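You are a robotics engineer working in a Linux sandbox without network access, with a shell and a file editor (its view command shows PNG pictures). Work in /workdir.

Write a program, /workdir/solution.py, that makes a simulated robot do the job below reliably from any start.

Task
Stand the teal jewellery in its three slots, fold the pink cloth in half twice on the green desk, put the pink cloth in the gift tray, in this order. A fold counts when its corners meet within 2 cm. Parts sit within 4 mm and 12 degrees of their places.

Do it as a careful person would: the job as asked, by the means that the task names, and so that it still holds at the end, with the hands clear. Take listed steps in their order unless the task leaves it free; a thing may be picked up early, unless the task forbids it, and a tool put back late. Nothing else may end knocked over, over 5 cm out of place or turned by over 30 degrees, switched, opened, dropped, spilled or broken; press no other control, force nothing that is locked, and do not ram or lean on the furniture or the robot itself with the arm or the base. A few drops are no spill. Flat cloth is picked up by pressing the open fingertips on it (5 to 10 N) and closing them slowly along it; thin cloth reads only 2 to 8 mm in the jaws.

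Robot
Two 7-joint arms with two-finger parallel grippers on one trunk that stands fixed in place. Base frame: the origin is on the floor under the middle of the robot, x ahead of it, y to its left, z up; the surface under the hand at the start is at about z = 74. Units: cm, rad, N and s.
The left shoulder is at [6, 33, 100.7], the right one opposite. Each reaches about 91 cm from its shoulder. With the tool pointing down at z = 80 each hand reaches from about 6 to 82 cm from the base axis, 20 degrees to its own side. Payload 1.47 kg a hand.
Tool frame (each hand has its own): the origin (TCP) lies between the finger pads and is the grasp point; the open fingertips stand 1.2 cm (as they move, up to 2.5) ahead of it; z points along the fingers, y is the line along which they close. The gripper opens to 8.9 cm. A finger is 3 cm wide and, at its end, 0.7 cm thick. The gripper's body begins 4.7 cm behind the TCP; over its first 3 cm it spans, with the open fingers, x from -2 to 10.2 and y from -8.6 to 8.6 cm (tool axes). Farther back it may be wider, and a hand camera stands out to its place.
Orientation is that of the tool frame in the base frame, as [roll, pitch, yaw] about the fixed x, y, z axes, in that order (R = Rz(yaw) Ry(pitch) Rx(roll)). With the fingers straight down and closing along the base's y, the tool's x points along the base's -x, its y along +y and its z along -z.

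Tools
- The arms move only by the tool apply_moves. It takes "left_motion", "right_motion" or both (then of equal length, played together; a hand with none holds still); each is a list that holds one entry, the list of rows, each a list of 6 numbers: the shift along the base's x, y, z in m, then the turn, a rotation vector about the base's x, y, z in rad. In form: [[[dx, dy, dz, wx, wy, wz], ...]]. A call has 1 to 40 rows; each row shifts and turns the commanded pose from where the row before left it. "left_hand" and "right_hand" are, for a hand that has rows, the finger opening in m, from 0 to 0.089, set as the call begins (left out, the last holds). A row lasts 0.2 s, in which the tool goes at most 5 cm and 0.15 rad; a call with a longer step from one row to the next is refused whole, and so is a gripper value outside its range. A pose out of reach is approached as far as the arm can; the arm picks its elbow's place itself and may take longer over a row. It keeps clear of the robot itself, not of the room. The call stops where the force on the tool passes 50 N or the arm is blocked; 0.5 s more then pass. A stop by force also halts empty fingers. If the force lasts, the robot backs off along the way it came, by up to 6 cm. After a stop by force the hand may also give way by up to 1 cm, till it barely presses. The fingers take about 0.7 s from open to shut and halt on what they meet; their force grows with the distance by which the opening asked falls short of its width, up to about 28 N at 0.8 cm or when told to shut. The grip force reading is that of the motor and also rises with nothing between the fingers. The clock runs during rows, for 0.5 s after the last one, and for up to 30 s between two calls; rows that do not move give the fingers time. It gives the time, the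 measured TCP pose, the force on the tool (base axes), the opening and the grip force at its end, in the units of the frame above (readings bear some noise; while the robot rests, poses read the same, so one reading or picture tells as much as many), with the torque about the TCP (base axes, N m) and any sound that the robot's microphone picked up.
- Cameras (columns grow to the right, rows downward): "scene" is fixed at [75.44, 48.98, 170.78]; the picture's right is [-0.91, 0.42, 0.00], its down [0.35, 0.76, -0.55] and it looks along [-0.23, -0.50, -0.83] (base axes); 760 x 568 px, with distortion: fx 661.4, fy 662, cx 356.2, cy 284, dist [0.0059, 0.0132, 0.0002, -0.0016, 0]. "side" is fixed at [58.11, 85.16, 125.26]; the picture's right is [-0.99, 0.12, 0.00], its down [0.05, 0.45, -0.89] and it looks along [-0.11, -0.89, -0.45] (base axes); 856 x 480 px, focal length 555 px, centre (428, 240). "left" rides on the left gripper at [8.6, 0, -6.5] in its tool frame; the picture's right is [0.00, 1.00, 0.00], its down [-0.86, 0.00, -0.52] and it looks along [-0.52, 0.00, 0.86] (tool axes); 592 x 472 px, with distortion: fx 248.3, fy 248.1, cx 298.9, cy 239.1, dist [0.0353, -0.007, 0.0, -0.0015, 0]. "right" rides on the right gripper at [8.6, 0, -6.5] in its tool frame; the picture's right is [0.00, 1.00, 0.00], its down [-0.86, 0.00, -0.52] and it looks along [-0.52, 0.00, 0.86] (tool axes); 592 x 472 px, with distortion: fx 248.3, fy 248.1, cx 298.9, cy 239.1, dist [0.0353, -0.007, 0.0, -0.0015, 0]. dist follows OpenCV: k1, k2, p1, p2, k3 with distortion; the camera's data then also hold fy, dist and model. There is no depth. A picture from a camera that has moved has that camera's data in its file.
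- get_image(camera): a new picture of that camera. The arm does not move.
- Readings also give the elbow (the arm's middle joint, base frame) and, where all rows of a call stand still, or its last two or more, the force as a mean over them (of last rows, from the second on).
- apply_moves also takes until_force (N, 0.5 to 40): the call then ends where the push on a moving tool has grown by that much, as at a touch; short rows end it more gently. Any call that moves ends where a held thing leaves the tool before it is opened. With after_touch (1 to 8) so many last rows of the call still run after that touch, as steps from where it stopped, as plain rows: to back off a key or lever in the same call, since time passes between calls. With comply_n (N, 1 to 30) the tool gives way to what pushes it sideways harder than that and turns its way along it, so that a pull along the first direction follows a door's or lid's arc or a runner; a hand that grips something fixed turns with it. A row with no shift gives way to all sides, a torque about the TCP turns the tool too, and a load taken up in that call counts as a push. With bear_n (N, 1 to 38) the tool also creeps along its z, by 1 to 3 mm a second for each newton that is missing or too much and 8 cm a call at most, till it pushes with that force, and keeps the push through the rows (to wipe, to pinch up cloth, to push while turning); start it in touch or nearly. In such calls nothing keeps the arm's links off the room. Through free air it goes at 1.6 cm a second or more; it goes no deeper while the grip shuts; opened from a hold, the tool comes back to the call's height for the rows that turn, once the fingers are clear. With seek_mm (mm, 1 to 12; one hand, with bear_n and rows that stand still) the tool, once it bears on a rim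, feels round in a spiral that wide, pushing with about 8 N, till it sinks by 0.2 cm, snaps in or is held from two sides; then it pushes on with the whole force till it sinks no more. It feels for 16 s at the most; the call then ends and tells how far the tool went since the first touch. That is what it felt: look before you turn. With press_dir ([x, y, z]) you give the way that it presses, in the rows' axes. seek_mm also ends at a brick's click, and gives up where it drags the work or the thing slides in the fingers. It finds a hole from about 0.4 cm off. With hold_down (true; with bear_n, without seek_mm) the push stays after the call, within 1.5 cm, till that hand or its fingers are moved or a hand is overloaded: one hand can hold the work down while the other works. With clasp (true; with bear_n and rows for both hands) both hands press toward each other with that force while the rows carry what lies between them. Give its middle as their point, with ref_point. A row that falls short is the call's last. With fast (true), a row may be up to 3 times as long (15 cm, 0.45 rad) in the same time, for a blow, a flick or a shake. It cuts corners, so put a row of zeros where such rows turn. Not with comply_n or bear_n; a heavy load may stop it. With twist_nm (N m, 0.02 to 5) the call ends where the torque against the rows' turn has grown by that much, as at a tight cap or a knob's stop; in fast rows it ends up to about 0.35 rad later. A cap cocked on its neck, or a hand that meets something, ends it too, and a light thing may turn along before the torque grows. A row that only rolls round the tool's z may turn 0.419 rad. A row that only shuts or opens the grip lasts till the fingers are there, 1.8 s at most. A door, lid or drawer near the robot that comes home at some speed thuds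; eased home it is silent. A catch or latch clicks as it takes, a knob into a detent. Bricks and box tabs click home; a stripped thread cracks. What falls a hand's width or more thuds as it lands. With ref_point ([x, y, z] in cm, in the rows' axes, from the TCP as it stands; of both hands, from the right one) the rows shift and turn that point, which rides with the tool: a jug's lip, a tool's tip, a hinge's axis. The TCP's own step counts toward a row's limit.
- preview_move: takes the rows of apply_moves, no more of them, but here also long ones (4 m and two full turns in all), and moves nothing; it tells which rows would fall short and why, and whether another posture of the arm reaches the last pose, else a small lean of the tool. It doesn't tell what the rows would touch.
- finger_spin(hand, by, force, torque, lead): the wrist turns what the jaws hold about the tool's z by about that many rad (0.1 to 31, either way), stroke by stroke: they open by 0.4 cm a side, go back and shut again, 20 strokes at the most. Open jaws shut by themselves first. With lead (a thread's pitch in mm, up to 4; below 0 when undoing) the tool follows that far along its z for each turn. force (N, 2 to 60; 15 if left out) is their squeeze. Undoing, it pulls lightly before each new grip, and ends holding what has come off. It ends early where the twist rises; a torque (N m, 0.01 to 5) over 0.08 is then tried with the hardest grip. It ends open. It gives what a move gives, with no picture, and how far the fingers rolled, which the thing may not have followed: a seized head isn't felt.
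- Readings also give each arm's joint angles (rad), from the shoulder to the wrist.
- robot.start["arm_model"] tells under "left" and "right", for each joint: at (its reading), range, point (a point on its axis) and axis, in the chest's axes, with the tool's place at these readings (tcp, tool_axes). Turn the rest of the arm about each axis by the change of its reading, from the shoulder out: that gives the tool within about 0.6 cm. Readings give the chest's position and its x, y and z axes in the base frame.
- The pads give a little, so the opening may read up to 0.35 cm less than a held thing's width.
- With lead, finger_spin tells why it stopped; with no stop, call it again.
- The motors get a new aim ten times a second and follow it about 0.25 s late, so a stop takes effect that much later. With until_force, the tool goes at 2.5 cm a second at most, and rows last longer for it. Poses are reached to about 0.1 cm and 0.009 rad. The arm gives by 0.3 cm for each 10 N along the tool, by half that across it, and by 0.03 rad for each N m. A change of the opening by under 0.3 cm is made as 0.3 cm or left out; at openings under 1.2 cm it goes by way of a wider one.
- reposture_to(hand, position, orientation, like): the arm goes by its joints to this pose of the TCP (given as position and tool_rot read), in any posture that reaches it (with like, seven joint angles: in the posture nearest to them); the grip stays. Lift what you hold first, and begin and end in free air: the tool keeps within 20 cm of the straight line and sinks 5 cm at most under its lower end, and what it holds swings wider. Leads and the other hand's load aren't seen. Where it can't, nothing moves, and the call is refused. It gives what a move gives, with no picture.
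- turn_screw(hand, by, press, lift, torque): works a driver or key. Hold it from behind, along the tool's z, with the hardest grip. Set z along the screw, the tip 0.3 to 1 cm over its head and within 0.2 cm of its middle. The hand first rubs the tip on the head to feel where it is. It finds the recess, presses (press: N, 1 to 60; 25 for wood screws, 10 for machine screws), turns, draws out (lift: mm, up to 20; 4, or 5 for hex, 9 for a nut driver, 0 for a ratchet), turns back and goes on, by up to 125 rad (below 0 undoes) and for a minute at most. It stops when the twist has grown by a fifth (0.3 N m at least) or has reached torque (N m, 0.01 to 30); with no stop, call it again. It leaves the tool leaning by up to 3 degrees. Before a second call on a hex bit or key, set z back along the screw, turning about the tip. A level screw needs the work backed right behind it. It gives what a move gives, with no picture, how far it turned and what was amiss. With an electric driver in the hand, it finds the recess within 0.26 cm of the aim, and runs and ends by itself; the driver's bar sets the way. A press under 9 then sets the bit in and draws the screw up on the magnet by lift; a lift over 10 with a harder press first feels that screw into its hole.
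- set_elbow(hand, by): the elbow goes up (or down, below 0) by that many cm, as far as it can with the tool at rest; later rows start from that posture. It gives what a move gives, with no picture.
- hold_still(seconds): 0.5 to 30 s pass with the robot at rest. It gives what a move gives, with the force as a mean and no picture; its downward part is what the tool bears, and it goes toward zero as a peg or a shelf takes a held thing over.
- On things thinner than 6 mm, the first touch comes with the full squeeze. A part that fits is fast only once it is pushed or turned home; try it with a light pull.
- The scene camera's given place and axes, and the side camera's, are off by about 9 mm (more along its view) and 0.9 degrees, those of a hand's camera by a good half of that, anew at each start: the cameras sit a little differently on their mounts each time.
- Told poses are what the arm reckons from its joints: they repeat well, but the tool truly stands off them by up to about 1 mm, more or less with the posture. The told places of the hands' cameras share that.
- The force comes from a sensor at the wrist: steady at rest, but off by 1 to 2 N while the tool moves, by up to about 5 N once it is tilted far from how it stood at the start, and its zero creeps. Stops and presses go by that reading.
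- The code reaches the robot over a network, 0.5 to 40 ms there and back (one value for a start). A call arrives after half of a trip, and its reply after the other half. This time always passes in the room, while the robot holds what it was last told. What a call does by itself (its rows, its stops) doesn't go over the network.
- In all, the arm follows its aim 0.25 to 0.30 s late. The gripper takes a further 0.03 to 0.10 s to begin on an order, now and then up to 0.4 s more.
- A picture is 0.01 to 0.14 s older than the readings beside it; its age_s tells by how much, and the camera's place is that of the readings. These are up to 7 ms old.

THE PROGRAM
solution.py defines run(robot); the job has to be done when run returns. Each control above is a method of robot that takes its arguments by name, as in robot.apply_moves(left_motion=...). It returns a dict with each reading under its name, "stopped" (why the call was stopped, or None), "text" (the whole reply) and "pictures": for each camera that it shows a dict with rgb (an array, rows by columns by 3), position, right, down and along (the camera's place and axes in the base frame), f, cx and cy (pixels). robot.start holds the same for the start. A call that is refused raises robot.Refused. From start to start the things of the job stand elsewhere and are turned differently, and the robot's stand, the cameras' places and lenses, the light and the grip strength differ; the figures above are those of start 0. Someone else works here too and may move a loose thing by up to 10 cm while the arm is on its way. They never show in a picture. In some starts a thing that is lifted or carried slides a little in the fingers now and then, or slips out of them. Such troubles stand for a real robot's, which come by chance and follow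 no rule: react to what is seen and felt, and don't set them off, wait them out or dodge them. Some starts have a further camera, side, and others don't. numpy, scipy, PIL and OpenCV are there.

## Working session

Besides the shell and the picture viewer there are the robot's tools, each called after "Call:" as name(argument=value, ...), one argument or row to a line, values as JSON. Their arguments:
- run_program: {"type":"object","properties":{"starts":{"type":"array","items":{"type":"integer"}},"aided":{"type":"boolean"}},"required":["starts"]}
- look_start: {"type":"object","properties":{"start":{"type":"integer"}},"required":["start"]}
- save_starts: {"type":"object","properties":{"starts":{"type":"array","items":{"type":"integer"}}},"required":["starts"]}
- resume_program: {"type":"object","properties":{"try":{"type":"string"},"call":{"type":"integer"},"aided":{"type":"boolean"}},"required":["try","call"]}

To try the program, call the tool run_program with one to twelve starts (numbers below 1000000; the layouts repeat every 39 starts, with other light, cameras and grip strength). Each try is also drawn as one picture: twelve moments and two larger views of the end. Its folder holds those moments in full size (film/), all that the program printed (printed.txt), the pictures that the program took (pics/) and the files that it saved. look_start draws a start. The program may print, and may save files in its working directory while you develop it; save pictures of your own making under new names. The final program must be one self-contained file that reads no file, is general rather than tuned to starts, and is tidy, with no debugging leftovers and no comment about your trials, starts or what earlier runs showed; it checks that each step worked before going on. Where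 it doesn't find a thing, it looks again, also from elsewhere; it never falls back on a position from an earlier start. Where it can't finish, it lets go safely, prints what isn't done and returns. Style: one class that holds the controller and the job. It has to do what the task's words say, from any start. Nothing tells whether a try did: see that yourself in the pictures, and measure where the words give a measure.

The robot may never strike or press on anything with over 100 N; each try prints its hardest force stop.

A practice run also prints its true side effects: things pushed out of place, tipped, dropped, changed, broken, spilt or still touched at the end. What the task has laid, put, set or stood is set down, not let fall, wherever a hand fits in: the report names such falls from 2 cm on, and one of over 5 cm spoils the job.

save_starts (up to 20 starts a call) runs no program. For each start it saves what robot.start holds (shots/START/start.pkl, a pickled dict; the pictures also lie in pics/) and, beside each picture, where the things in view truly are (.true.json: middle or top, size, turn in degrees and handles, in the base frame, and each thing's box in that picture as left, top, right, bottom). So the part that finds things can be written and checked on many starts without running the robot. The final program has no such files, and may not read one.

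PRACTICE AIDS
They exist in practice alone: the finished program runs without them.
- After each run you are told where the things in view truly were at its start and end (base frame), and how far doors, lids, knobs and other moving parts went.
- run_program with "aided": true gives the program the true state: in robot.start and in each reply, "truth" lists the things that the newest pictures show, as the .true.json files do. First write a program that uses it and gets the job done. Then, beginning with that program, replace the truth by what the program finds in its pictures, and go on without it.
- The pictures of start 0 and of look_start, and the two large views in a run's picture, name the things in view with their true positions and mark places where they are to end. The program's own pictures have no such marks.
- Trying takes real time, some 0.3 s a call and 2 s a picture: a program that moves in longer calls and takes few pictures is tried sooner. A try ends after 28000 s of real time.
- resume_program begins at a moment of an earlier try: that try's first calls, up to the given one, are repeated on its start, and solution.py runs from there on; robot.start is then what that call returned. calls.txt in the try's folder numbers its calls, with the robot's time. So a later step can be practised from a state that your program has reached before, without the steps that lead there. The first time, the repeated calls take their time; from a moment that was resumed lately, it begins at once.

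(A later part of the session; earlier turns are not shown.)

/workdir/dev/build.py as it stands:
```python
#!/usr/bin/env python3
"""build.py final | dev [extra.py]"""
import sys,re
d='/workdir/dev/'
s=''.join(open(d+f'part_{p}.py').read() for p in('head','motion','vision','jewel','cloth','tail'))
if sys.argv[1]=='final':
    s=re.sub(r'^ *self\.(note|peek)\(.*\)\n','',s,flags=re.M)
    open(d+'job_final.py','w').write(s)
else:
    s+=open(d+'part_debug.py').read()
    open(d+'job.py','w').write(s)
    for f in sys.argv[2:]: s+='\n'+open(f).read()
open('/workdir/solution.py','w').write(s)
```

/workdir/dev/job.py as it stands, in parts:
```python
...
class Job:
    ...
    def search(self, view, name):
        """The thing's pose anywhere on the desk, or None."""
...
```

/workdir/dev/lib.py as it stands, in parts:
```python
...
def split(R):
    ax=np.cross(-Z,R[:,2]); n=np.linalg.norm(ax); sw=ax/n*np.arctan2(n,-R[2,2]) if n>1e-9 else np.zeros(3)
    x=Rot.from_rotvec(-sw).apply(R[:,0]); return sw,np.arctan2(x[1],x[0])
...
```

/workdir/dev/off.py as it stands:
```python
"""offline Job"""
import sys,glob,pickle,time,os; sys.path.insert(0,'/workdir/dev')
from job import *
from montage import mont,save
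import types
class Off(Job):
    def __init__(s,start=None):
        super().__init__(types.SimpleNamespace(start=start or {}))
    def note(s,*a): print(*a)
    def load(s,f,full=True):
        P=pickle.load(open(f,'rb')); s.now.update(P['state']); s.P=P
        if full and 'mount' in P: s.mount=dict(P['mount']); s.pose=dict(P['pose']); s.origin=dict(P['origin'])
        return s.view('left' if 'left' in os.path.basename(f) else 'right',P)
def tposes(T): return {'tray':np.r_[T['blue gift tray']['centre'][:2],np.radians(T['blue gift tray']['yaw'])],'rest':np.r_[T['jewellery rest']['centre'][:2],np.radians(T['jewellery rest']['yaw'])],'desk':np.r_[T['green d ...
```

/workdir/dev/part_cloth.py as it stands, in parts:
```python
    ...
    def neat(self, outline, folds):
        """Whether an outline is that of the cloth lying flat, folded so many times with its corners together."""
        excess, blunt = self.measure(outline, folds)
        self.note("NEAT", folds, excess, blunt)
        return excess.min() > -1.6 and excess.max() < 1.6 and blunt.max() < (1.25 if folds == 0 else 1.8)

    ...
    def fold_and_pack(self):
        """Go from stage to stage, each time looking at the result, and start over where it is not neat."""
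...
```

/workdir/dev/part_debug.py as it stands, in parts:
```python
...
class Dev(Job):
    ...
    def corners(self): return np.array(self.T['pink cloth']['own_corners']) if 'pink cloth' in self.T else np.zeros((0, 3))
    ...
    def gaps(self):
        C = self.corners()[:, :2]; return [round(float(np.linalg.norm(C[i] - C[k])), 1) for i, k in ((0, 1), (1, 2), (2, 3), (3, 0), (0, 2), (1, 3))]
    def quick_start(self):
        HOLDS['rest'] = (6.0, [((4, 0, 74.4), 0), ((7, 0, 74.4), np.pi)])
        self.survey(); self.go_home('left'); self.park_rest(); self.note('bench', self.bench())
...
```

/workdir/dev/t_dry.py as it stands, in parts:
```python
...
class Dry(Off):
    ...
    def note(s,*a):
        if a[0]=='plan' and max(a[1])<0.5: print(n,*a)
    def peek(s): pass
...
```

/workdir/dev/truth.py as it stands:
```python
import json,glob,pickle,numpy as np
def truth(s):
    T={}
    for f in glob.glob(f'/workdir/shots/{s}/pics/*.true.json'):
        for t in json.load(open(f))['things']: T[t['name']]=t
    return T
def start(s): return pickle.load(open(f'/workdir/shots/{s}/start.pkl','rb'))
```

```bash
cd /workdir; sed -i 's/        self.note("plan", .*/        self.note("plan", max(p[0] for p in plans))/' dev/part_cloth.py; sed -i "s/max(a\[1\])<0.5/a[1]<-0.5/" dev/t_dry.py; cat > dev/x20.py <<'E'
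class Enough(Exception): pass
LIMIT = 480
def rel(j):
    C = j.corners(); return f"{(C - C.mean(0))[:, :2].round(1).tolist()} z {np.round(C[:, 2] - 74, 1)} max {max(j.gaps())} top {j.T['pink cloth']['top_z'] - 74:.1f}"
def gap1(j):
    G = j.gaps(); return min(max(G[0], G[2]), max(G[1], G[3]))
def wrap_stage(j, name, st):
    f = getattr(j, name)
    def g(*a, **k):
        st['folding'] = name in ('first_fold', 'second_fold', 'pack')
        j.note('R', name, 'begin', j.gaps()); r = f(*a, **k); j.note('R', name, 'end', r if isinstance(r, (bool, np.bool_)) else '', rel(j))
        G = j.gaps(); j.story.append({'first_fold': f'F1={gap1(j)}', 'second_fold': f'F2={max(G)}', 'pack': f'P={max(G)}', 'packed': str(r), 'mend': 'm', 'spread': ''}[name]); return r
    setattr(j, name, g)
def MAIN(j):
    look = j.look_at_cloth; st = dict(folding=False); neat = j.neat
    def limited():
        if j.now['clock'] > LIMIT + 70 * st['folding']: raise Enough
        return look()
    def lenient(o, folds):
        r = neat(o, folds)
        if folds and not r: j.story.append('x')
        return r if folds == 0 else gap1(j) < 3.2 and max(j.gaps()) > 25 if folds == 1 else max(j.gaps()) < 3.5
    j.look_at_cloth = limited; j.neat = lenient
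    for n in ('first_fold', 'second_fold', 'pack', 'packed', 'mend', 'spread'): wrap_stage(j, n, st)
    def tell(*a): print(' '.join(str(x) for x in (*j.story, *a) if x != '').replace(' 0.', ' .')); j.story.clear()
    try:
        j.quick_start()
        while True: j.done = dict.fromkeys(j.done, False); j.fold_and_pack(); tell('OK', round(j.now['clock']))
    except Enough: tell()
E
python3 dev/build.py dev dev/x20.py
```

```text
(no output)
```

Call:
run_program(
  starts=[312,313,315,317,321,323,325,327,329,330,335,347],
  aided=true,
)

```text
start 312: the program ran to its end; ended at 523 s after 250 calls; force stops 0; side effects: none; picture: runs/084_start312/film.png
truly, at the start (base frame, cm): blue gift tray middle [65.7, -37.5, 75.4], turned -33.0 degrees; teal resin bangle middle [47.2, 20.8, 78.2], turned 95.0 degrees; teal resin ring middle [47.8, 13.4, 76.5], turned 95.0 degrees; teal resin pendant middle [48.3, 8.1, 76.7], turned 95.0 degrees; pink cloth middle [68.1, 21.7, 75.5], its own corners [[70.0, 11.8, 74.1], [63.8, 19.8, 74.2], [74.2, 33.5, 74.4], [70.9, 28.4, 74.6]], 25% lying open; green desk top [64.9, -6.2, 74.0], turned -90.0 degrees; gift tray top [63.7, -40.6, 74.4], turned -33.0 degrees; jewellery rest middle [47.6, 15.5, 75.0], turned -85.0 degrees
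truly, at the end (base frame, cm): blue gift tray middle [71.6, -38.4, 75.4], turned -18.0 degrees; teal resin bangle middle [46.8, -16.2, 78.2], turned 95.0 degrees; teal resin ring middle [47.6, -23.8, 76.5], turned 95.0 degrees; teal resin pendant middle [48.2, -29.2, 76.7], turned 97.0 degrees; pink cloth middle [60.4, -40.1, 75.9], its own corners [[48.0, -34.8, 74.1], [61.6, -31.9, 76.7], [63.5, -30.4, 77.0], [54.2, -40.7, 74.1]], 30% lying open; green desk top [64.9, -6.2, 74.0], turned -90.0 degrees; gift tray top [70.5, -41.9, 74.4], turned -18.0 degrees; jewellery rest middle [47.4, -21.8, 75.0], turned -85.0 degrees
truly, parts that move: door lever turns from 0 (shut) to 40 (open) degrees: -0 at the start, -0 to -0 on the way, -0 at the end
0.24 .47 .75 .89 .84 .85 .86 .98 F1=0.9 .49 F2=1.8 .25 P=16.1 .3 x False

start 313: the program ran to its end; ended at 520 s after 260 calls; force stops 0; side effects: none; picture: runs/084_start313/film.png
truly, at the start (base frame, cm): blue gift tray middle [66.0, -23.7, 75.4], turned -151.0 degrees; teal resin bangle middle [55.3, 16.2, 78.2], turned 66.0 degrees; teal resin ring middle [52.3, 9.4, 76.5], turned 66.0 degrees; teal resin pendant middle [50.1, 4.6, 76.7], turned 66.0 degrees; pink cloth middle [68.4, 13.4, 75.8], its own corners [[69.6, 4.0, 74.1], [63.6, 10.7, 74.1], [71.7, 24.5, 74.1], [71.1, 21.0, 76.0]], 18% lying open; green desk top [64.9, -11.2, 74.0], turned -90.0 degrees; gift tray top [64.2, -20.5, 74.4], turned -151.0 degrees; jewellery rest middle [53.2, 11.4, 75.0], turned -114.0 degrees
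truly, at the end (base frame, cm): blue gift tray middle [66.0, -23.7, 75.4], turned -151.0 degrees; teal resin bangle middle [45.3, -23.5, 78.2], turned 96.0 degrees; teal resin ring middle [46.4, -31.3, 76.6], turned 97.0 degrees; teal resin pendant middle [47.0, -36.6, 76.7], turned 96.0 degrees; pink cloth middle [60.3, 14.2, 74.2], its own corners [[75.1, 0.6, 74.1], [74.0, 29.6, 74.1], [45.5, 27.9, 74.1], [46.7, -0.3, 74.1]], 97% lying open; green desk top [64.9, -11.2, 74.0], turned -90.0 degrees; gift tray top [64.2, -20.5, 74.4], turned -151.0 degrees; jewellery rest middle [46.0, -29.3, 75.0], turned -84.0 degrees
0.17 .61 .87 .88 .98 F1=1.0 .5 F2=1.7 .25 P=16.2 .3 x False .34 .3 x x .35 .59 .95 F1=25.5 .83 x

start 315: the program ran to its end; ended at 493 s after 242 calls; force stops 0; side effects: none; picture: runs/084_start315/film.png
truly, at the start (base frame, cm): blue gift tray middle [50.3, -32.3, 75.4], turned -14.0 degrees; teal resin bangle middle [37.0, 15.5, 78.2], turned 96.0 degrees; teal resin ring middle [37.7, 8.1, 76.5], turned 96.0 degrees; teal resin pendant middle [38.2, 2.8, 76.7], turned 96.0 degrees; pink cloth middle [61.0, 11.0, 75.7], its own corners [[67.9, 5.0, 74.1], [58.1, 7.6, 74.1], [59.4, 23.1, 75.2], [66.7, 21.3, 74.1]], 27% lying open; green desk top [54.9, -11.2, 74.0], turned -90.0 degrees; gift tray top [49.5, -35.9, 74.4], turned -14.0 degrees; jewellery rest middle [37.5, 10.3, 75.0], turned -84.0 degrees
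truly, at the end (base frame, cm): blue gift tray middle [50.3, -32.3, 75.4], turned -14.0 degrees; teal resin bangle middle [66.8, -36.0, 78.2], turned 81.0 degrees; teal resin ring middle [65.6, -43.2, 76.5], turned 81.0 degrees; teal resin pendant middle [64.7, -48.5, 76.7], turned 81.0 degrees; pink cloth middle [49.0, 7.5, 74.1], its own corners [[63.6, -7.3, 74.1], [63.4, 21.2, 75.0], [35.1, 22.2, 74.1], [36.5, -4.5, 75.3]], 97% lying open; green desk top [54.9, -11.2, 74.0], turned -90.0 degrees; gift tray top [49.5, -35.9, 74.4], turned -14.0 degrees; jewellery rest middle [65.9, -41.1, 75.0], turned -99.0 degrees; door lever middle [82.2, 51.2, 102.1], turned to -0.0 degrees (shut 0.0, open 40.0)
truly, parts that move: door lever turns from 0 (shut) to 40 (open) degrees: -0 at the start, -0 to -0 on the way, -0 at the end
0.26 .3 .39 .5 .81 .98 m .98 .96 m .97 .98 m .99

start 317: the program ran to its end; ended at 540 s after 261 calls; force stops 0; side effects: none; picture: runs/084_start317/film.png
truly, at the start (base frame, cm): blue gift tray middle [66.2, -60.1, 75.4], turned 92.0 degrees; teal resin bangle middle [48.0, 9.7, 78.2], turned 124.0 degrees; teal resin ring middle [52.2, 3.5, 76.5], turned 124.0 degrees; teal resin pendant middle [55.1, -0.9, 76.7], turned 124.0 degrees; pink cloth middle [70.9, 4.3, 76.0], its own corners [[71.6, -5.4, 74.1], [65.2, 2.2, 74.1], [75.2, 13.6, 74.1], [70.5, 11.5, 76.1]], 19% lying open; green desk top [64.9, -21.2, 74.0], turned -90.0 degrees; gift tray top [69.9, -59.9, 74.4], turned 92.0 degrees; jewellery rest middle [50.9, 5.3, 75.0], turned -56.0 degrees
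truly, at the end (base frame, cm): blue gift tray middle [66.2, -60.1, 75.4], turned 92.0 degrees; teal resin bangle middle [46.4, -30.7, 78.2], turned -177.0 degrees; teal resin ring middle [54.2, -30.2, 76.5], turned -176.0 degrees; teal resin pendant middle [59.5, -29.8, 76.7], turned -176.0 degrees; pink cloth middle [66.2, 1.7, 74.6], its own corners [[74.9, -15.3, 74.1], [58.4, 5.5, 74.1], [69.0, 19.7, 75.5], [53.8, -0.6, 75.3]], 52% lying open; green desk top [64.9, -21.2, 74.0], turned -90.0 degrees; gift tray top [69.9, -59.9, 74.4], turned 92.0 degrees; jewellery rest middle [52.2, -30.4, 75.0], turned 4.0 degrees; door lever middle [92.2, 41.2, 102.1], turned to -0.0 degrees (shut 0.0, open 40.0)
truly, parts that move: door lever turns from 0 (shut) to 40 (open) degrees: -0 at the start, -0 to -0 on the way, -0 at the end
0.16 .51 .79 .82 .96 m .98 .97 m .99 .98 F1=3.5 .52 x .46 .51

start 321: the program ran to its end; ended at 487 s after 234 calls; force stops 0; side effects: none; picture: runs/084_start321/film.png
truly, at the start (base frame, cm): blue gift tray middle [73.8, -28.4, 75.4], turned 50.0 degrees; teal resin bangle middle [55.8, 21.9, 78.2], turned 89.0 degrees; teal resin ring middle [55.7, 14.5, 76.5], turned 89.0 degrees; teal resin pendant middle [55.7, 9.2, 76.7], turned 89.0 degrees; pink cloth middle [76.6, 14.3, 75.8], its own corners [[83.7, 7.4, 74.1], [74.1, 12.8, 74.2], [75.2, 26.1, 74.1], [84.8, 22.6, 74.1]], 24% lying open; green desk top [74.9, -1.2, 74.0], turned -90.0 degrees; gift tray top [76.6, -30.8, 74.4], turned 50.0 degrees; jewellery rest middle [55.8, 16.7, 75.0], turned -91.0 degrees
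truly, at the end (base frame, cm): blue gift tray middle [73.8, -28.4, 75.4], turned 50.0 degrees; teal resin bangle middle [67.4, -4.2, 78.2], turned 0.0 degrees; teal resin ring middle [59.9, -4.2, 76.5], turned 0.0 degrees; teal resin pendant middle [54.5, -4.1, 76.7], turned 0.0 degrees; pink cloth middle [67.1, 19.3, 74.3], its own corners [[59.6, 1.1, 74.1], [49.3, 27.9, 74.5], [75.5, 37.2, 74.1], [78.1, 12.8, 74.3]], 87% lying open; green desk top [74.9, -1.2, 74.0], turned -90.0 degrees; gift tray top [76.6, -30.8, 74.4], turned 50.0 degrees; jewellery rest middle [61.9, -4.2, 75.0], turned 180.0 degrees; door lever middle [102.2, 61.2, 102.1], turned to -0.0 degrees (shut 0.0, open 40.0); pattern card middle [88.4, 19.3, 54.3], turned -90.0 degrees
truly, parts that move: door lever turns from 0 (shut) to 40 (open) degrees: -0 at the start, -0 to -0 on the way, -0 at the end
0.23 .18 .13 .24 .78 .93 m .9 .93 .93 .91

start 323: the program ran to its end; ended at 498 s after 243 calls; force stops 0; side effects: none; picture: runs/084_start323/film.png
truly, at the start (base frame, cm): blue gift tray middle [52.9, -24.8, 75.4], turned -137.0 degrees; teal resin bangle middle [43.0, 14.8, 78.2], turned 88.0 degrees; teal resin ring middle [42.8, 7.4, 76.5], turned 88.0 degrees; teal resin pendant middle [42.6, 2.1, 76.7], turned 88.0 degrees; pink cloth middle [56.4, 11.7, 76.0], its own corners [[62.9, 4.3, 74.1], [53.4, 9.0, 74.2], [58.7, 21.4, 74.1], [53.5, 20.6, 76.4]], 18% lying open; green desk top [49.9, -6.2, 74.0], turned -90.0 degrees; gift tray top [50.4, -22.0, 74.4], turned -137.0 degrees; jewellery rest middle [42.8, 9.5, 75.0], turned -92.0 degrees
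truly, at the end (base frame, cm): blue gift tray middle [52.9, -24.8, 75.4], turned -137.0 degrees; teal resin bangle middle [29.7, -17.0, 78.2], turned 88.0 degrees; teal resin ring middle [29.5, -24.8, 76.5], turned 88.0 degrees; teal resin pendant middle [29.4, -30.0, 76.7], turned 88.0 degrees; pink cloth middle [39.4, 19.2, 74.6], its own corners [[31.9, 28.5, 74.9], [44.4, 28.5, 74.1], [56.1, 10.0, 74.1], [29.4, 2.6, 74.6]], 72% lying open; green desk top [49.9, -6.2, 74.0], turned -90.0 degrees; gift tray top [50.4, -22.0, 74.4], turned -137.0 degrees; jewellery rest middle [29.6, -22.7, 75.0], turned -92.0 degrees
truly, parts that move: door lever turns from 0 (shut) to 40 (open) degrees: -0 at the start, -0 to -0 on the way, -0 at the end
0.16 .24 .35 .35 .89 .94 m .94 .97 F1=2.9 None .06 x .19 .33

start 325: the program ran to its end; ended at 508 s after 241 calls; force stops 0; side effects: none; picture: runs/084_start325/film.png
truly, at the start (base frame, cm): blue gift tray middle [65.6, -38.8, 75.4], turned 0.0 degrees; teal resin bangle middle [66.0, 25.8, 78.2], turned 58.0 degrees; teal resin ring middle [62.1, 19.5, 76.5], turned 58.0 degrees; teal resin pendant middle [59.3, 15.0, 76.7], turned 58.0 degrees; pink cloth middle [74.1, 12.8, 75.6], its own corners [[75.5, 2.4, 74.1], [68.8, 10.1, 74.1], [80.5, 24.0, 74.1], [72.9, 20.6, 75.8]], 23% lying open; green desk top [74.9, -6.2, 74.0], turned -90.0 degrees; gift tray top [65.6, -42.5, 74.4], turned 0.0 degrees; jewellery rest middle [63.3, 21.4, 75.0], turned -122.0 degrees
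truly, at the end (base frame, cm): blue gift tray middle [65.6, -38.8, 75.4], turned 0.0 degrees; teal resin bangle middle [69.4, -15.3, 78.2], turned -2.0 degrees; teal resin ring middle [61.6, -15.1, 76.5], turned -2.0 degrees; teal resin pendant middle [56.3, -14.9, 76.7], turned -2.0 degrees; pink cloth middle [77.7, 10.1, 74.6], its own corners [[85.0, 27.3, 74.2], [84.5, 4.6, 74.1], [72.8, -5.8, 74.4], [60.3, 15.7, 74.8]], 69% lying open; green desk top [74.9, -6.2, 74.0], turned -90.0 degrees; gift tray top [65.6, -42.5, 74.4], turned 0.0 degrees; jewellery rest middle [63.6, -15.1, 75.0], turned 178.0 degrees; door lever middle [102.2, 56.2, 102.1], turned to -0.0 degrees (shut 0.0, open 40.0); pattern card middle [88.4, 14.3, 54.3], turned -90.0 degrees
truly, parts that move: door lever turns from 0 (shut) to 40 (open) degrees: -0 at the start, -0 to -0 on the way, -0 at the end
0.23 .52 .72 .67 .82 .92 .95 F1=0.9 .49 x F2=6.5 .27 x x .26 .37

start 327: the program ran to its end; ended at 516 s after 267 calls; force stops 0; side effects: none; picture: runs/084_start327/film.png
truly, at the start (base frame, cm): blue gift tray middle [57.6, -24.9, 75.4], turned -89.0 degrees; teal resin bangle middle [39.3, 26.8, 78.2], turned 103.0 degrees; teal resin ring middle [40.9, 19.6, 76.5], turned 103.0 degrees; teal resin pendant middle [42.1, 14.4, 76.7], turned 103.0 degrees; pink cloth middle [57.7, 21.4, 75.7], its own corners [[57.8, 10.5, 74.1], [52.5, 20.3, 74.1], [64.8, 32.0, 76.3], [60.4, 28.7, 74.7]], 21% lying open; green desk top [54.9, -6.2, 74.0], turned -90.0 degrees; gift tray top [53.9, -24.9, 74.4], turned -89.0 degrees; jewellery rest middle [40.5, 21.7, 75.0], turned -77.0 degrees
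truly, at the end (base frame, cm): blue gift tray middle [57.6, -24.9, 75.4], turned -89.0 degrees; teal resin bangle middle [36.3, -17.0, 78.2], turned 87.0 degrees; teal resin ring middle [35.9, -24.8, 76.5], turned 87.0 degrees; teal resin pendant middle [35.7, -30.0, 76.7], turned 87.0 degrees; pink cloth middle [49.1, 17.8, 74.2], its own corners [[62.6, 4.0, 74.7], [33.6, 4.9, 74.1], [36.1, 33.5, 74.2], [64.8, 29.6, 74.1]], 94% lying open; green desk top [54.9, -6.2, 74.0], turned -90.0 degrees; gift tray top [53.9, -24.9, 74.4], turned -89.0 degrees; door lever middle [82.2, 56.2, 102.1], turned to -0.0 degrees (shut 0.0, open 40.0); jewellery rest middle [36.1, -22.8, 75.0], turned -93.0 degrees
truly, parts that move: door lever turns from 0 (shut) to 40 (open) degrees: -0 at the start, -0 to -0 on the way, -0 at the end
0.18 .22 .53 .96 m .97 F1=25.3 .87 x .98 F1=3.3 .52 .5 .53 .58 .95 m .97

start 329: the program ran to its end; ended at 532 s after 262 calls; force stops 0; side effects: none; picture: runs/084_start329/film.png
truly, at the start (base frame, cm): blue gift tray middle [57.3, -35.6, 75.4], turned 78.0 degrees; teal resin bangle middle [43.8, 24.5, 78.2], turned 86.0 degrees; teal resin ring middle [43.3, 17.1, 76.5], turned 86.0 degrees; teal resin pendant middle [43.0, 11.8, 76.7], turned 86.0 degrees; pink cloth middle [65.1, 17.6, 75.6], its own corners [[73.0, 8.0, 74.1], [61.3, 11.8, 74.1], [62.8, 29.6, 74.1], [61.0, 25.7, 75.5]], 24% lying open; green desk top [59.9, -6.2, 74.0], turned -90.0 degrees; gift tray top [61.0, -36.4, 74.4], turned 78.0 degrees; jewellery rest middle [43.5, 19.2, 75.0], turned -94.0 degrees
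truly, at the end (base frame, cm): blue gift tray middle [57.3, -35.6, 75.4], turned 78.0 degrees; teal resin bangle middle [69.3, -15.6, 78.2], turned -4.0 degrees; teal resin ring middle [61.5, -15.2, 76.5], turned -4.0 degrees; teal resin pendant middle [56.2, -14.8, 76.7], turned -3.0 degrees; pink cloth middle [59.5, -39.0, 75.7], its own corners [[68.7, -42.9, 74.5], [68.1, -43.7, 74.9], [62.3, -50.8, 74.0], [45.4, -46.7, 77.7]], 38% lying open; green desk top [59.9, -6.2, 74.0], turned -90.0 degrees; gift tray top [61.0, -36.4, 74.4], turned 78.0 degrees; jewellery rest middle [63.6, -15.3, 75.0], turned 176.0 degrees
truly, parts that move: door lever turns from 0 (shut) to 40 (open) degrees: -0 at the start, -0 to -0 on the way, -0 at the end
0.23 .47 .82 .93 .94 m .93 .97 F1=25.5 .85 x .96 F1=24.0 .81 x 1.0 F1=0.2 .49 x F2=1.9 .27 x P=23.6 .41 x False

start 330: the program ran to its end; ended at 493 s after 236 calls; force stops 0; side effects: none; picture: runs/084_start330/film.png
truly, at the start (base frame, cm): blue gift tray middle [63.5, -18.6, 75.4], turned -112.0 degrees; teal resin bangle middle [50.3, 20.6, 78.2], turned 83.0 degrees; teal resin ring middle [49.4, 13.2, 76.5], turned 83.0 degrees; teal resin pendant middle [48.7, 8.0, 76.7], turned 83.0 degrees; pink cloth middle [69.9, 17.9, 75.6], its own corners [[77.4, 7.6, 74.1], [66.5, 13.7, 74.1], [73.4, 28.1, 74.1], [65.1, 25.0, 76.4]], 26% lying open; green desk top [64.9, -6.2, 74.0], turned -90.0 degrees; gift tray top [60.1, -17.2, 74.4], turned -112.0 degrees; jewellery rest middle [49.6, 15.4, 75.0], turned -97.0 degrees
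truly, at the end (base frame, cm): blue gift tray middle [63.5, -18.6, 75.4], turned -112.0 degrees; teal resin bangle middle [45.2, -32.5, 78.2], turned 98.0 degrees; teal resin ring middle [46.2, -39.7, 76.5], turned 98.0 degrees; teal resin pendant middle [47.0, -45.1, 76.7], turned 98.0 degrees; pink cloth middle [68.4, 17.2, 74.3], its own corners [[65.0, -1.9, 74.1], [72.5, 13.7, 74.6], [69.4, 34.3, 74.1], [53.9, 23.3, 74.4]], 60% lying open; green desk top [64.9, -6.2, 74.0], turned -90.0 degrees; gift tray top [60.1, -17.2, 74.4], turned -112.0 degrees; door lever middle [92.2, 56.2, 102.1], turned to -0.0 degrees (shut 0.0, open 40.0)
truly, parts that move: door lever turns from 0 (shut) to 40 (open) degrees: -0 at the start, -0 to -0 on the way, -0 at the end
0.24 .56 .92 .98 F1=25.9 .83 x .99 F1=1.1 .49 F2=3.9 .26 x .24 .53 .53

start 335: the program ran to its end; ended at 525 s after 264 calls; force stops 0; side effects: none; picture: runs/084_start335/film.png
truly, at the start (base frame, cm): blue gift tray middle [60.0, -20.7, 75.4], turned 90.0 degrees; teal resin bangle middle [43.8, 19.0, 78.2], turned 95.0 degrees; teal resin ring middle [44.4, 11.6, 76.5], turned 95.0 degrees; teal resin pendant middle [44.8, 6.3, 76.7], turned 95.0 degrees; pink cloth middle [62.6, 13.8, 75.7], its own corners [[65.6, 4.1, 74.1], [57.3, 11.2, 74.2], [65.5, 25.7, 74.1], [63.1, 23.6, 76.5]], 22% lying open; green desk top [59.9, -6.2, 74.0], turned -90.0 degrees; gift tray top [63.7, -20.7, 74.4], turned 90.0 degrees; jewellery rest middle [44.2, 13.8, 75.0], turned -85.0 degrees
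truly, at the end (base frame, cm): blue gift tray middle [60.0, -20.7, 75.4], turned 90.0 degrees; teal resin bangle middle [42.3, -36.9, 78.2], turned 154.0 degrees; teal resin ring middle [49.0, -40.1, 76.5], turned 155.0 degrees; teal resin pendant middle [53.8, -42.4, 76.7], turned 155.0 degrees; pink cloth middle [54.3, 11.6, 74.2], its own corners [[68.9, -2.9, 74.1], [68.9, 26.4, 74.1], [39.8, 26.1, 74.1], [39.9, -2.8, 74.6]], 98% lying open; green desk top [59.9, -6.2, 74.0], turned -90.0 degrees; gift tray top [63.7, -20.7, 74.4], turned 90.0 degrees; door lever middle [87.2, 56.2, 102.1], turned to -0.0 degrees (shut 0.0, open 40.0); jewellery rest middle [47.0, -39.2, 75.0], turned -25.0 degrees
truly, parts that move: door lever turns from 0 (shut) to 40 (open) degrees: -0 at the start, -0 to -0 on the way, -0 at the end
0.2 .79 .78 .97 F1=1.2 .5 F2=5.2 .28 x x .59 .61 .93 m .95 F1=24.2 .8 x .99 F1=26.4 .86 x

start 347: the program ran to its end; ended at 564 s after 272 calls; force stops 0; side effects: none; picture: runs/084_start347/film.png
truly, at the start (base frame, cm): blue gift tray middle [71.8, -16.5, 75.4], turned 21.0 degrees; teal resin bangle middle [55.2, 23.2, 78.2], turned 118.0 degrees; teal resin ring middle [58.7, 16.7, 76.5], turned 118.0 degrees; teal resin pendant middle [61.2, 12.0, 76.7], turned 118.0 degrees; pink cloth middle [72.9, 22.4, 75.9], its own corners [[76.3, 13.1, 74.1], [67.9, 20.2, 74.1], [75.6, 34.0, 74.1], [73.7, 31.6, 77.1]], 22% lying open; green desk top [69.9, -6.2, 74.0], turned -90.0 degrees; gift tray top [73.1, -20.0, 74.4], turned 21.0 degrees; jewellery rest middle [57.7, 18.6, 75.0], turned -62.0 degrees
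truly, at the end (base frame, cm): blue gift tray middle [71.8, -16.5, 75.4], turned 21.0 degrees; teal resin bangle middle [51.3, -17.8, 78.2], turned 118.0 degrees; teal resin ring middle [54.9, -24.6, 76.5], turned 118.0 degrees; teal resin pendant middle [57.4, -29.3, 76.7], turned 118.0 degrees; pink cloth middle [70.1, 21.3, 75.0], its own corners [[56.7, 23.6, 74.1], [62.5, 10.4, 74.6], [66.0, 21.6, 77.1], [66.6, 25.9, 76.4]], 39% lying open; green desk top [69.9, -6.2, 74.0], turned -90.0 degrees; gift tray top [73.1, -20.0, 74.4], turned 21.0 degrees; door lever middle [97.2, 56.2, 102.1], turned to -0.0 degrees (shut 0.0, open 40.0); jewellery rest middle [53.9, -22.8, 75.0], turned -62.0 degrees
truly, parts that move: door lever turns from 0 (shut) to 40 (open) degrees: -0 at the start, -0 to -0 on the way, -0 at the end
0.19 .69 .81 .97 F1=25.0 .84 x .99 F1=26.0 .83 x .82 .99 F1=26.2 .83 x .99 F1=1.1 .49 x F2=3.7 .27 x x
```

```bash
cd /workdir; cat > dev/t_fold.py <<'E'
import glob,re,sys,ast,numpy as np
def corners(l): return np.array(ast.literal_eval(re.search(r'(\[\[.*?\]\])',l)[1]))
def show(C): return ' '.join('(%.1f %.1f %.1f)'%tuple(c) for c in C)
for f in sorted(glob.glob(f'/workdir/runs/{sys.argv[1]}*/log.txt')):
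    on=False
    for l in open(f):
        w=l.split()
        if len(w)<3: continue
        if w[2]=='TOP':
            top=l; k=w[3]
        elif w[2]=='NEAT' and on=='n': print('  ',*w[2:]); on=False
        elif w[2]=='R' and w[3]==sys.argv[2] and w[4]=='begin':
            on=True; C=corners(top); M=at=np.r_[C.mean(0)[:2],74]; print(f.split('/')[-2][-3:],'top',k,w[1],'before',show(C-M),end='')
        elif w[2]=='R' and w[3]==sys.argv[2] and w[4]=='end': print('\n   after ',*w[6:],end=''); on='n'
        elif on is True and w[2] in('shut','PINCH','ridge'): print('  ',*[x for x in w[2:] if x[0]!="["],end='')
        elif on is True and w[2]=='peek' and len(sys.argv)>3:
            C=corners(l); print('\n   peek  ',show(C-np.r_[C.mean(0)[:2],74]),*['F'+x for x in re.findall(r'\[ *[-\d.]+ +[-\d.]+ +[-\d.]+( +[-\d.]+ +[-\d.]+ +[-\d.]+) *\]',l.split(']]')[1])],end='')
E
python3 dev/t_fold.py 084 first_fold | grep before | sed 's/before.*)//' | tr '\n' ';'; echo;  python3 dev/t_fold.py 084 pack p; grep -A14 "R first_fold begin" runs/084_start347/log.txt | tail -n +1 | grep -A22 "R first" | head -16 | cut -c1-100
```

```text
312 top 8 #200    shut 2.85 2.89   PINCH 'right'] 0.18 0.18;313 top 5 #115    shut 2.84 2.92   PINCH 'right'] 0.2 1.0;313 top 13 #230    shut 2.92 2.88   PINCH 0.16 0.24;317 top 9 #174    shut 2.92 2.89   PINCH 'right'] 0.18 0.18;323 top 8 #170    shut 2.95 2.95   PINCH 'right'] 0.2 0.2;325 top 7 #154    shut 2.96 2.88   PINCH 'right'] 0.19 0.19;327 top 5 #95    shut 2.97 2.9   PINCH 0.21 0.17;327 top 7 #128    shut 2.87 2.87   PINCH 'right'] 0.56 0.21;329 top 7 #143    shut 2.88 3.05   PINCH 0.17 0.2;329 top 9 #176    shut 2.88 2.88   PINCH 0.17 0.2;329 top 11 #209    shut 2.88 2.91   PINCH 'right'] 0.2 0.2;330 top 4 #88    shut 2.93 3.04   PINCH 0.04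 0.21;330 top 6 #121    shut 2.89 2.93   PINCH 'right'] 0.25 0.21;335 top 4 #94    shut 2.75 2.85   PINCH 'right'] 0.19 0.19;335 top 10 #201    shut 2.88 2.85   PINCH 0.16 0.19;335 top 12 #234    shut 2.8 2.75   PINCH 0.0 0.19;347 top 4 #100    shut 2.96 3.08   PINCH 0.2 0.16;347 top 6 #133    shut 2.96 3.04   PINCH 0.2 0.16;347 top 9 #191    shut 2.96 2.96   PINCH 0.0 0.2;347 top 11 #224    shut 3.0 3.04   PINCH 'right'] 0.24 0.2;
312 top 10 #232 before (-0.8 0.5 0.2) (-0.4 0.4 0.4) (0.9 0.1 0.1) (0.3 -0.9 0.2)   ridge 0.15
   peek   (-6.5 -1.2 -6.8) (2.4 3.8 2.1) (2.9 5.0 2.2) (1.4 -7.6 0.1) F   0.2   -0.1   -0.5
   peek   (-8.6 -0.5 0.1) (4.8 2.6 2.9) (6.6 4.0 3.0) (-2.8 -6.1 0.1) F  -0.1    0.8    0.1
   after  [[-8.8, -0.3], [4.8, 2.6], [6.7, 4.1], [-2.6, -6.2]] z [0.1 2.7 3. 0.1] max 16.1 top 4.6   NEAT 2 [ 5.26 7.24 -0.79 -2.12] [1.1 2.79 2.98 0.8 ]
313 top 7 #147 before (-0.2 -0.0 0.4) (-0.4 -0.6 0.5) (1.1 0.3 0.1) (-0.3 0.4 0.3)   ridge 0.2
   peek   (-3.7 -7.7 0.1) (-1.6 2.7 2.1) (-2.7 5.8 2.1) (7.9 -1.0 1.3) F  -0.1   -0.3   -0.2
   peek   (-1.7 -7.6 2.4) (1.0 5.6 0.7) (-0.4 8.7 0.9) (1.2 -6.6 2.4) F  -0.6   -0.3    1.2
   after  [[-1.6, -7.5], [0.9, 5.6], [-0.5, 8.6], [1.2, -6.6]] z [3.4 0.6 0.8 3.2] max 16.2 top 4.5   NEAT 2 [ 6.82 11.87 -2.96 0.39] [0.75 5.61 0.99 1.71]
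329 top 13 #243 before (-0.1 0.9 0.1) (0.7 -0.5 0.1) (-0.4 -1.0 0.1) (-0.3 0.5 0.1)   ridge 0.2
   peek   (6.3 -0.2 1.6) (5.8 -0.9 1.6) (-6.2 -4.7 0.9) (-6.0 5.6 0.1) F  -0.2    0.3   -0.2
   peek   (7.5 3.2 0.5) (7.0 2.4 0.9) (1.1 -4.9 0.1) (-15.7 -0.8 3.5) F  -0.8   -1.7    5.2
   after  [[7.6, 3.1], [7.0, 2.3], [1.2, -4.8], [-15.7, -0.7]] z [0.5 0.9 0. 3.7] max 23.6 top 5.5   NEAT 2 [ 6.34 3.1 -0.87 7.78] [0.71 1.88 2.8 1.18]
 203.3 #100 R first_fold begin [28.8, 29.5, 28.7, 27.4, 41.0, 39.8]
    208.7 #101 apply l n16 [64.69 37.09 85.65] F [ 0.1 -0.1 -0.2] w 6.8 0.1 q [ 0.04  0.51 -0.13  1.
    208.7 #101 apply r n16 [66.49  5.49 85.92] F [ 0.5 -0.9  0. ] w 6.8 0.0 q [ 0.09  1.    0.7   1.
    211.1 #102 apply l n5 [64.84 33.11 77.58] F [ 0.4 -0.1 -0.2] w 6.8 0.0 q [ 0.09  0.64 -0.11  1.7
    211.1 #102 apply r n5 [66.15  9.4  78.12] F [ 0.5 -0.7  0. ] w 6.8 0.0 q [ 0.2   1.18  0.65  0.9
    212.5 #103 apply l n4 [64.88 33.09 76.11] F [ 0.  -0.2  0. ] w 6.8 0.1 q [ 0.09  0.67 -0.11  1.7
    212.5 #103 apply r n4 [66.29  9.4  76.49] F [ 0.5 -1.   0.3] w 6.8 0.1 q [ 0.21  1.21  0.64  0.9
    213.7 #104 apply l n3 [64.97 33.07 76.01] F [-1.2  0.5  8.1] w 6.88 1.7 q [ 0.1   0.68 -0.11  1.
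    213.7 #104 apply r n3 [66.39  9.44 76.28] F [-1.8 -2.9  7.6] w 6.92 2.7 q [ 0.22  1.22  0.64  0.
    215.9 #105 apply l n1 [65.14 33.04 76.6 ] F [1.  0.  8.7] w 2.96 0.8 q [ 0.1   0.67 -0.11  1.72 
    215.9 #105 apply r n1 [66.35  9.49 76.87] F [-2.3 -2.1  8.6] w 3.08 2.6 q [ 0.21  1.2   0.64  0.
 215.9 #105 shut 2.96 3.08
    216.8 #106 apply l n1 [64.81 33.03 77.31] F [ 0.  -0.5  0. ] w 2.92 0.1 q [ 0.1   0.65 -0.12  1.
    216.8 #106 apply r n1 [66.31  9.38 77.57] F [ 0.5 -0.7  0.2] w 2.4 0.1 q [ 0.21  1.18  0.64  0.9
 216.8 #106 peek [[54.7, 5.0, 74.3], [52.3, 34.0, 74.1], [78.0, 36.0, 74.1], [79.6, 7.6, 74.4]]
--
```

```bash
cd /workdir; python3 dev/t_fold.py 084 second_fold p | sed 's/   peek  //' ; python3 dev/t_fold.py 084 first_fold p | grep -A5 -E "^(317 top 9|323 top 8|327 top 7|313 top 5|312 top 8)" | sed 's/   peek  //'
```

```text
312 top 9 #216 before (-14.5 0.2 0.1) (-14.5 0.2 0.6) (14.5 0.2 0.1) (14.5 -0.6 0.1)   shut 2.85 2.89
 (-12.6 0.0 0.1) (-12.6 0.0 0.6) (12.6 0.4 0.1) (12.8 -0.5 0.1)   PINCH 'right'] 0.22 0.18
 (-0.8 0.2 2.3) (-0.5 0.2 3.1) (0.4 0.0 3.0) (0.9 -0.6 2.5) F -0.1  -1.9   0.1 F  0.2   2.4  -0.1
 (-0.8 0.5 0.2) (-0.3 0.4 0.5) (0.9 0.1 0.1) (0.3 -0.9 0.2) F -0.1  -1.6   1. F  0.2   2.    0.
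   after  [[-0.8, 0.5], [-0.4, 0.4], [0.9, 0.1], [0.3, -0.9]] z [0.2 0.4 0.1 0.2] max 1.8 top 2.1   NEAT 2 [ 0.34 0.86 -0.4 0.08] [0.31 1.02 0.46 0.48]
313 top 6 #131 before (-14.5 0.8 0.3) (-14.8 -0.2 0.5) (14.4 -0.5 0.2) (14.8 -0.1 0.1)   shut 2.96 2.92
 (-12.6 0.5 0.2) (-12.8 -0.4 0.4) (12.5 -0.4 0.2) (12.8 0.1 0.1)   PINCH 'right'] 0.28 0.32
 (-0.8 0.2 2.8) (-0.7 -0.8 2.9) (0.9 0.1 3.3) (0.5 0.6 2.2) F  0.   -0.9   0. F  0.    0.9  -0.8
 (-0.3 0.0 0.4) (-0.4 -0.6 0.5) (1.0 0.2 0.1) (-0.4 0.3 0.3) F -0.6  -0.1   3.1 F  0.1   0.5   0.5
   after  [[-0.2, -0.0], [-0.4, -0.6], [1.1, 0.3], [-0.3, 0.4]] z [0.4 0.5 0.1 0.3] max 1.7 top 1.8   NEAT 2 [ 0.28 -0.18 0.11 0.06] [0.55 0.26 0.79 0.89]
325 top 8 #171 before (-14.6 0.9 0.2) (14.1 -0.7 1.8) (14.9 -1.2 0.1) (-14.3 1.0 0.1)   shut 2.96 2.88
 (-12.8 1.0 0.2) (12.2 -0.7 1.7) (13.1 -1.2 0.2) (-12.5 1.1 0.1)   PINCH 'right'] 0.29 0.29
 (-0.6 2.0 5.1) (1.9 -0.2 5.9) (0.1 -3.3 2.3) (-1.5 1.5 3.4) F  0.2  -0.8   0. F  0.2   0.5   0.1
 (-0.7 2.5 0.1) (2.6 -0.5 0.1) (-0.8 -3.9 0.1) (-1.2 2.0 0.1) F  0.1  -1.3   0.3 F  -0.3   1.4   0.9
   after  [[-0.7, 2.6], [2.6, -0.7], [-0.8, -3.9], [-1.2, 2.1]] z [0.1 0.1 0.1 0.1] max 6.5 top 3.7   NEAT 2 [ 0.91 1.36 1.87 -1.08] [0.68 0.49 2.08 0.53]
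329 top 12 #226 before (-14.7 0.3 0.1) (14.6 -0.2 0.4) (14.8 -0.2 0.1) (-14.6 0.2 0.1)   shut 2.88 3.05
 (-12.6 0.2 0.1) (12.5 -0.1 0.4) (12.7 -0.1 0.2) (-12.5 0.0 0.1)   PINCH 'right'] 0.31 1.09
 (-1.4 0.7 3.3) (1.0 -0.4 3.4) (1.2 -0.9 2.5) (-0.8 0.6 2.7) F  0.   -0.3   0.1 F  0.1  -0.3  -0.3
 (0.0 0.9 0.1) (0.7 -0.5 0.1) (-0.4 -1.0 0.1) (-0.3 0.5 0.1) F  -0.9  -0.4   3.8 F -0.6  -0.4  -0.1
   after  [[-0.1, 0.9], [0.7, -0.5], [-0.4, -1.0], [-0.3, 0.5]] z [0.1 0.1 0.1 0.1] max 1.9 top 2.4   NEAT 2 [ 1.6 1.25 -0.4 -0.1 ] [0.39 1.01 0.25 0.44]
330 top 7 #137 before (-14.6 0.3 0.5) (14.1 -0.1 0.6) (14.9 -0.8 0.1) (-14.3 0.4 0.1)   shut 2.72 2.79
 (-12.4 0.5 0.6) (11.6 0.1 0.5) (12.9 -1.0 0.1) (-12.1 0.5 0.1)   PINCH 'right'] 0.29 0.25
 (-1.3 0.9 3.9) (0.7 -0.1 4.1) (0.9 -1.7 1.4) (-0.4 0.8 3.6) F  0.   -1.8  -0.6 F -0.1   1.2   0.1
 (-0.1 0.9 0.7) (1.6 0.4 0.1) (-1.5 -1.9 0.1) (-0.1 0.6 0.1) F -0.1  -3.1  -0.4 F -0.6   2.8   1.6
   after  [[0.0, 0.9], [1.6, 0.3], [-1.6, -1.9], [0.0, 0.6]] z [0.6 0.1 0.1 0.1] max 3.9 top 3.2   NEAT 2 [ 1.53 0.3 -0.54 0.03] [1. 0.85 0.58 0.77]
335 top 5 #111 before (-14.6 -0.3 0.5) (13.8 0.4 0.2) (14.8 -0.3 0.1) (-14.0 0.2 0.1)   shut 2.91 3.01
 (-13.0 -0.5 0.5) (12.2 0.5 0.2) (13.2 -0.2 0.1) (-12.4 0.1 0.1)   PINCH 'right'] 0.83 0.24
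 (-1.3 0.4 2.5) (2.1 2.1 3.7) (2.1 -1.2 1.6) (-2.8 -1.2 0.8) F   0.   -0.8   0. F  0.4   1.    0.
 (0.3 0.9 0.5) (1.9 1.8 0.1) (-0.2 -1.1 0.1) (-2.0 -1.7 0.5) F -0.4  -1.8   0.4 F  0.4   1.4   1.3
   after  [[0.4, 0.9], [2.0, 1.8], [-0.2, -1.1], [-2.0, -1.6]] z [0.5 0.1 0.1 0.5] max 5.2 top 1.8   NEAT 2 [-0.03 1.02 0.38 2.89] [1.93 0.21 0.23 0.73]
347 top 12 #240 before (14.8 -0.8 0.1) (-14.4 0.4 0.3) (-14.6 0.4 0.4) (14.2 0.1 0.8)   shut 2.88 2.88
 (13.0 -0.8 0.1) (-12.5 0.3 0.2) (-12.7 0.3 0.3) (12.2 0.1 0.8)   PINCH 'right'] 0.28 0.24
 (0.8 -1.9 1.2) (-0.9 0.9 3.5) (-1.0 0.8 3.5) (1.2 0.1 3.3) F  1.   -4.2   0.9 F  0.5   2.5  -0.8
 (-1.5 -2.1 0.6) (0.4 0.9 0.2) (0.5 1.0 0.3) (0.5 0.2 0.1) F  0.7  -3.5   1.5 F    0.1   2.1   0.
   after  [[-1.6, -2.1], [0.4, 0.9], [0.5, 1.0], [0.5, 0.2]] z [0.6 0.2 0.3 0.1] max 3.7 top 2.4   NEAT 2 [0.16 0.37 0.07 1.9 ] [2.12 0.31 0.5 0.65]
312 top 8 #200 before (15.8 -13.0 0.1) (-13.2 -15.4 0.5) (-15.4 13.1 0.1) (12.8 15.4 0.1)   shut 2.85 2.89
 (14.0 -13.2 0.1) (-11.4 -15.4 0.4) (-13.8 13.4 0.1) (11.2 15.3 0.1)   PINCH 'right'] 0.18 0.18
 (-14.1 0.5 2.9) (-14.1 0.5 3.2) (14.4 -0.7 3.0) (13.8 -0.3 3.4) F -1.4   0.2   0.3 F  1.6   0.1  -0.2
 (-14.5 0.1 0.2) (-14.6 0.2 0.6) (14.5 0.3 0.1) (14.5 -0.6 0.1) F -1.2   0.9   2.8 F  1.4   0.   -0.1
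   after  [[-14.5, 0.2], [-14.5, 0.2], [14.5, 0.2], [14.5, -0.6]] z [0.1 0.6 0.1 0.1] max 29.0 top 1.8   NEAT 1 [ 0.09 0.86 -1.13 0.38] [0.52 0.37 0.39 1.06]
313 top 5 #115 before (14.9 -13.8 0.1) (-13.8 -15.1 0.2) (-14.4 13.9 0.1) (13.2 14.9 0.4)   shut 2.84 2.92
 (13.0 -13.7 0.1) (-12.0 -15.2 0.2) (-12.5 14.1 0.1) (11.7 14.9 0.3)   PINCH 'right'] 0.2 1.0
 (-14.0 0.1 2.4) (-14.5 -0.0 3.8) (14.0 0.2 3.2) (14.6 -0.2 2.8) F -0.8   0.7   0.3 F  1.7  -0.1  -0.8
 (-14.5 0.8 0.3) (-14.8 -0.2 0.5) (14.4 -0.5 0.2) (14.8 -0.1 0.1) F  -0.1   0.5   0.3 F  0.6  -0.1  -0.4
   after  [[-14.5, 0.8], [-14.8, -0.2], [14.4, -0.5], [14.8, -0.1]] z [0.3 0.5 0.2 0.1] max 29.6 top 1.6   NEAT 1 [-0.22 0.54 -0.16 0.47] [0.81 0.24 0.29 0.65]
313 top 13 #230 before (14.5 -13.8 0.7) (13.0 15.3 1.0) (-13.9 13.0 0.1) (-13.5 -14.6 1.3)   shut 2.92 2.88
--
317 top 9 #174 before (13.8 14.4 0.7) (15.2 -13.9 0.1) (-14.3 -14.6 0.1) (-14.6 14.1 0.1)   shut 2.92 2.89
 (11.8 14.7 0.3) (13.2 -14.1 0.1) (-12.3 -14.8 0.1) (-12.6 14.2 0.1)   PINCH 'right'] 0.18 0.18
 (15.2 0.8 3.5) (-13.7 0.3 2.4) (-14.0 -0.2 3.2) (12.7 -0.9 1.8) F -0.7   0.   -0.3 F -0.1   0.2  -0.3
 (15.8 -0.8 0.9) (-13.5 0.2 0.1) (-14.6 -0.2 0.1) (12.5 0.8 0.1) F  -1.8    0.2    2.2 F   1.2    0.4   -0.4
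   after  [[15.6, -0.8], [-13.5, 0.2], [-14.7, -0.2], [12.4, 0.7]] z [0.9 0.1 0.1 0.1] max 30.3 top 1.3   NEAT 1 [-0.73 0.74 1.27 0.63] [0.63 0.21 0.26 2.37]
323 top 8 #170 before (-14.4 14.9 0.3) (14.6 13.6 0.1) (14.4 -14.2 0.1) (-14.5 -14.4 0.3)   shut 2.95 2.95
 (-12.7 14.9 0.3) (12.8 14.2 0.1) (12.6 -14.6 0.1) (-12.8 -14.4 0.3)   PINCH 'right'] 0.2 0.2
 (14.6 -0.2 3.0) (13.0 -0.4 3.2) (-13.5 0.0 2.2) (-14.1 0.5 2.4) F -0.3   0.    0. F   1.2   0.7  -0.4
 (15.3 0.2 0.2) (12.4 -0.3 0.1) (-13.4 -0.2 0.1) (-14.2 0.2 0.4) F -0.2   0.    0.3 F  1.3   0.5  -0.3
   after  [[15.2, 0.3], [12.4, -0.3], [-13.3, -0.2], [-14.2, 0.3]] z [0.4 0.1 0.1 0.3] max 29.3 top 2.5   NEAT 1 [ -7.32 -18.72 1.1 -26.33] [0.22 0.39 0.35 1.74]
325 top 7 #154 before (-11.8 -16.2 0.1) (-15.1 12.3 1.7) (12.2 15.9 0.5) (14.8 -12.0 0.1)   shut 2.96 2.88
--
327 top 7 #128 before (-13.6 -15.0 1.0) (14.5 -13.9 0.1) (14.1 15.1 0.1) (-15.0 13.7 0.1)   shut 2.87 2.87
 (-12.1 -14.9 0.9) (12.8 -14.0 0.1) (12.4 15.1 0.1) (-13.0 13.9 0.1)   PINCH 'right'] 0.56 0.21
 (-14.5 1.2 3.6) (-13.5 -1.6 0.2) (14.8 -0.3 2.3) (13.2 0.6 3.9) F -1.6  -0.2   0. F  1.9  -0.4   0.3
 (-15.1 -0.7 1.2) (-14.0 2.5 0.2) (15.4 -0.1 0.1) (13.9 -1.5 0.2) F -1.8  -0.2  -0.2 F  2.4  -0.3   0.3
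   after  [[-15.1, -1.0], [-14.1, 2.1], [15.3, 0.1], [13.8, -1.1]] z [1.1 0.2 0.1 0.2] max 30.4 top 1.5   NEAT 1 [ 1.35 0.03 -0.97 0.97] [1.24 0.32 0.24 0.36]
329 top 7 #143 before (-14.9 -13.8 0.1) (-14.0 15.2 0.2) (14.4 12.4 0.1) (14.4 -13.9 0.1)   shut 2.88 3.05
```

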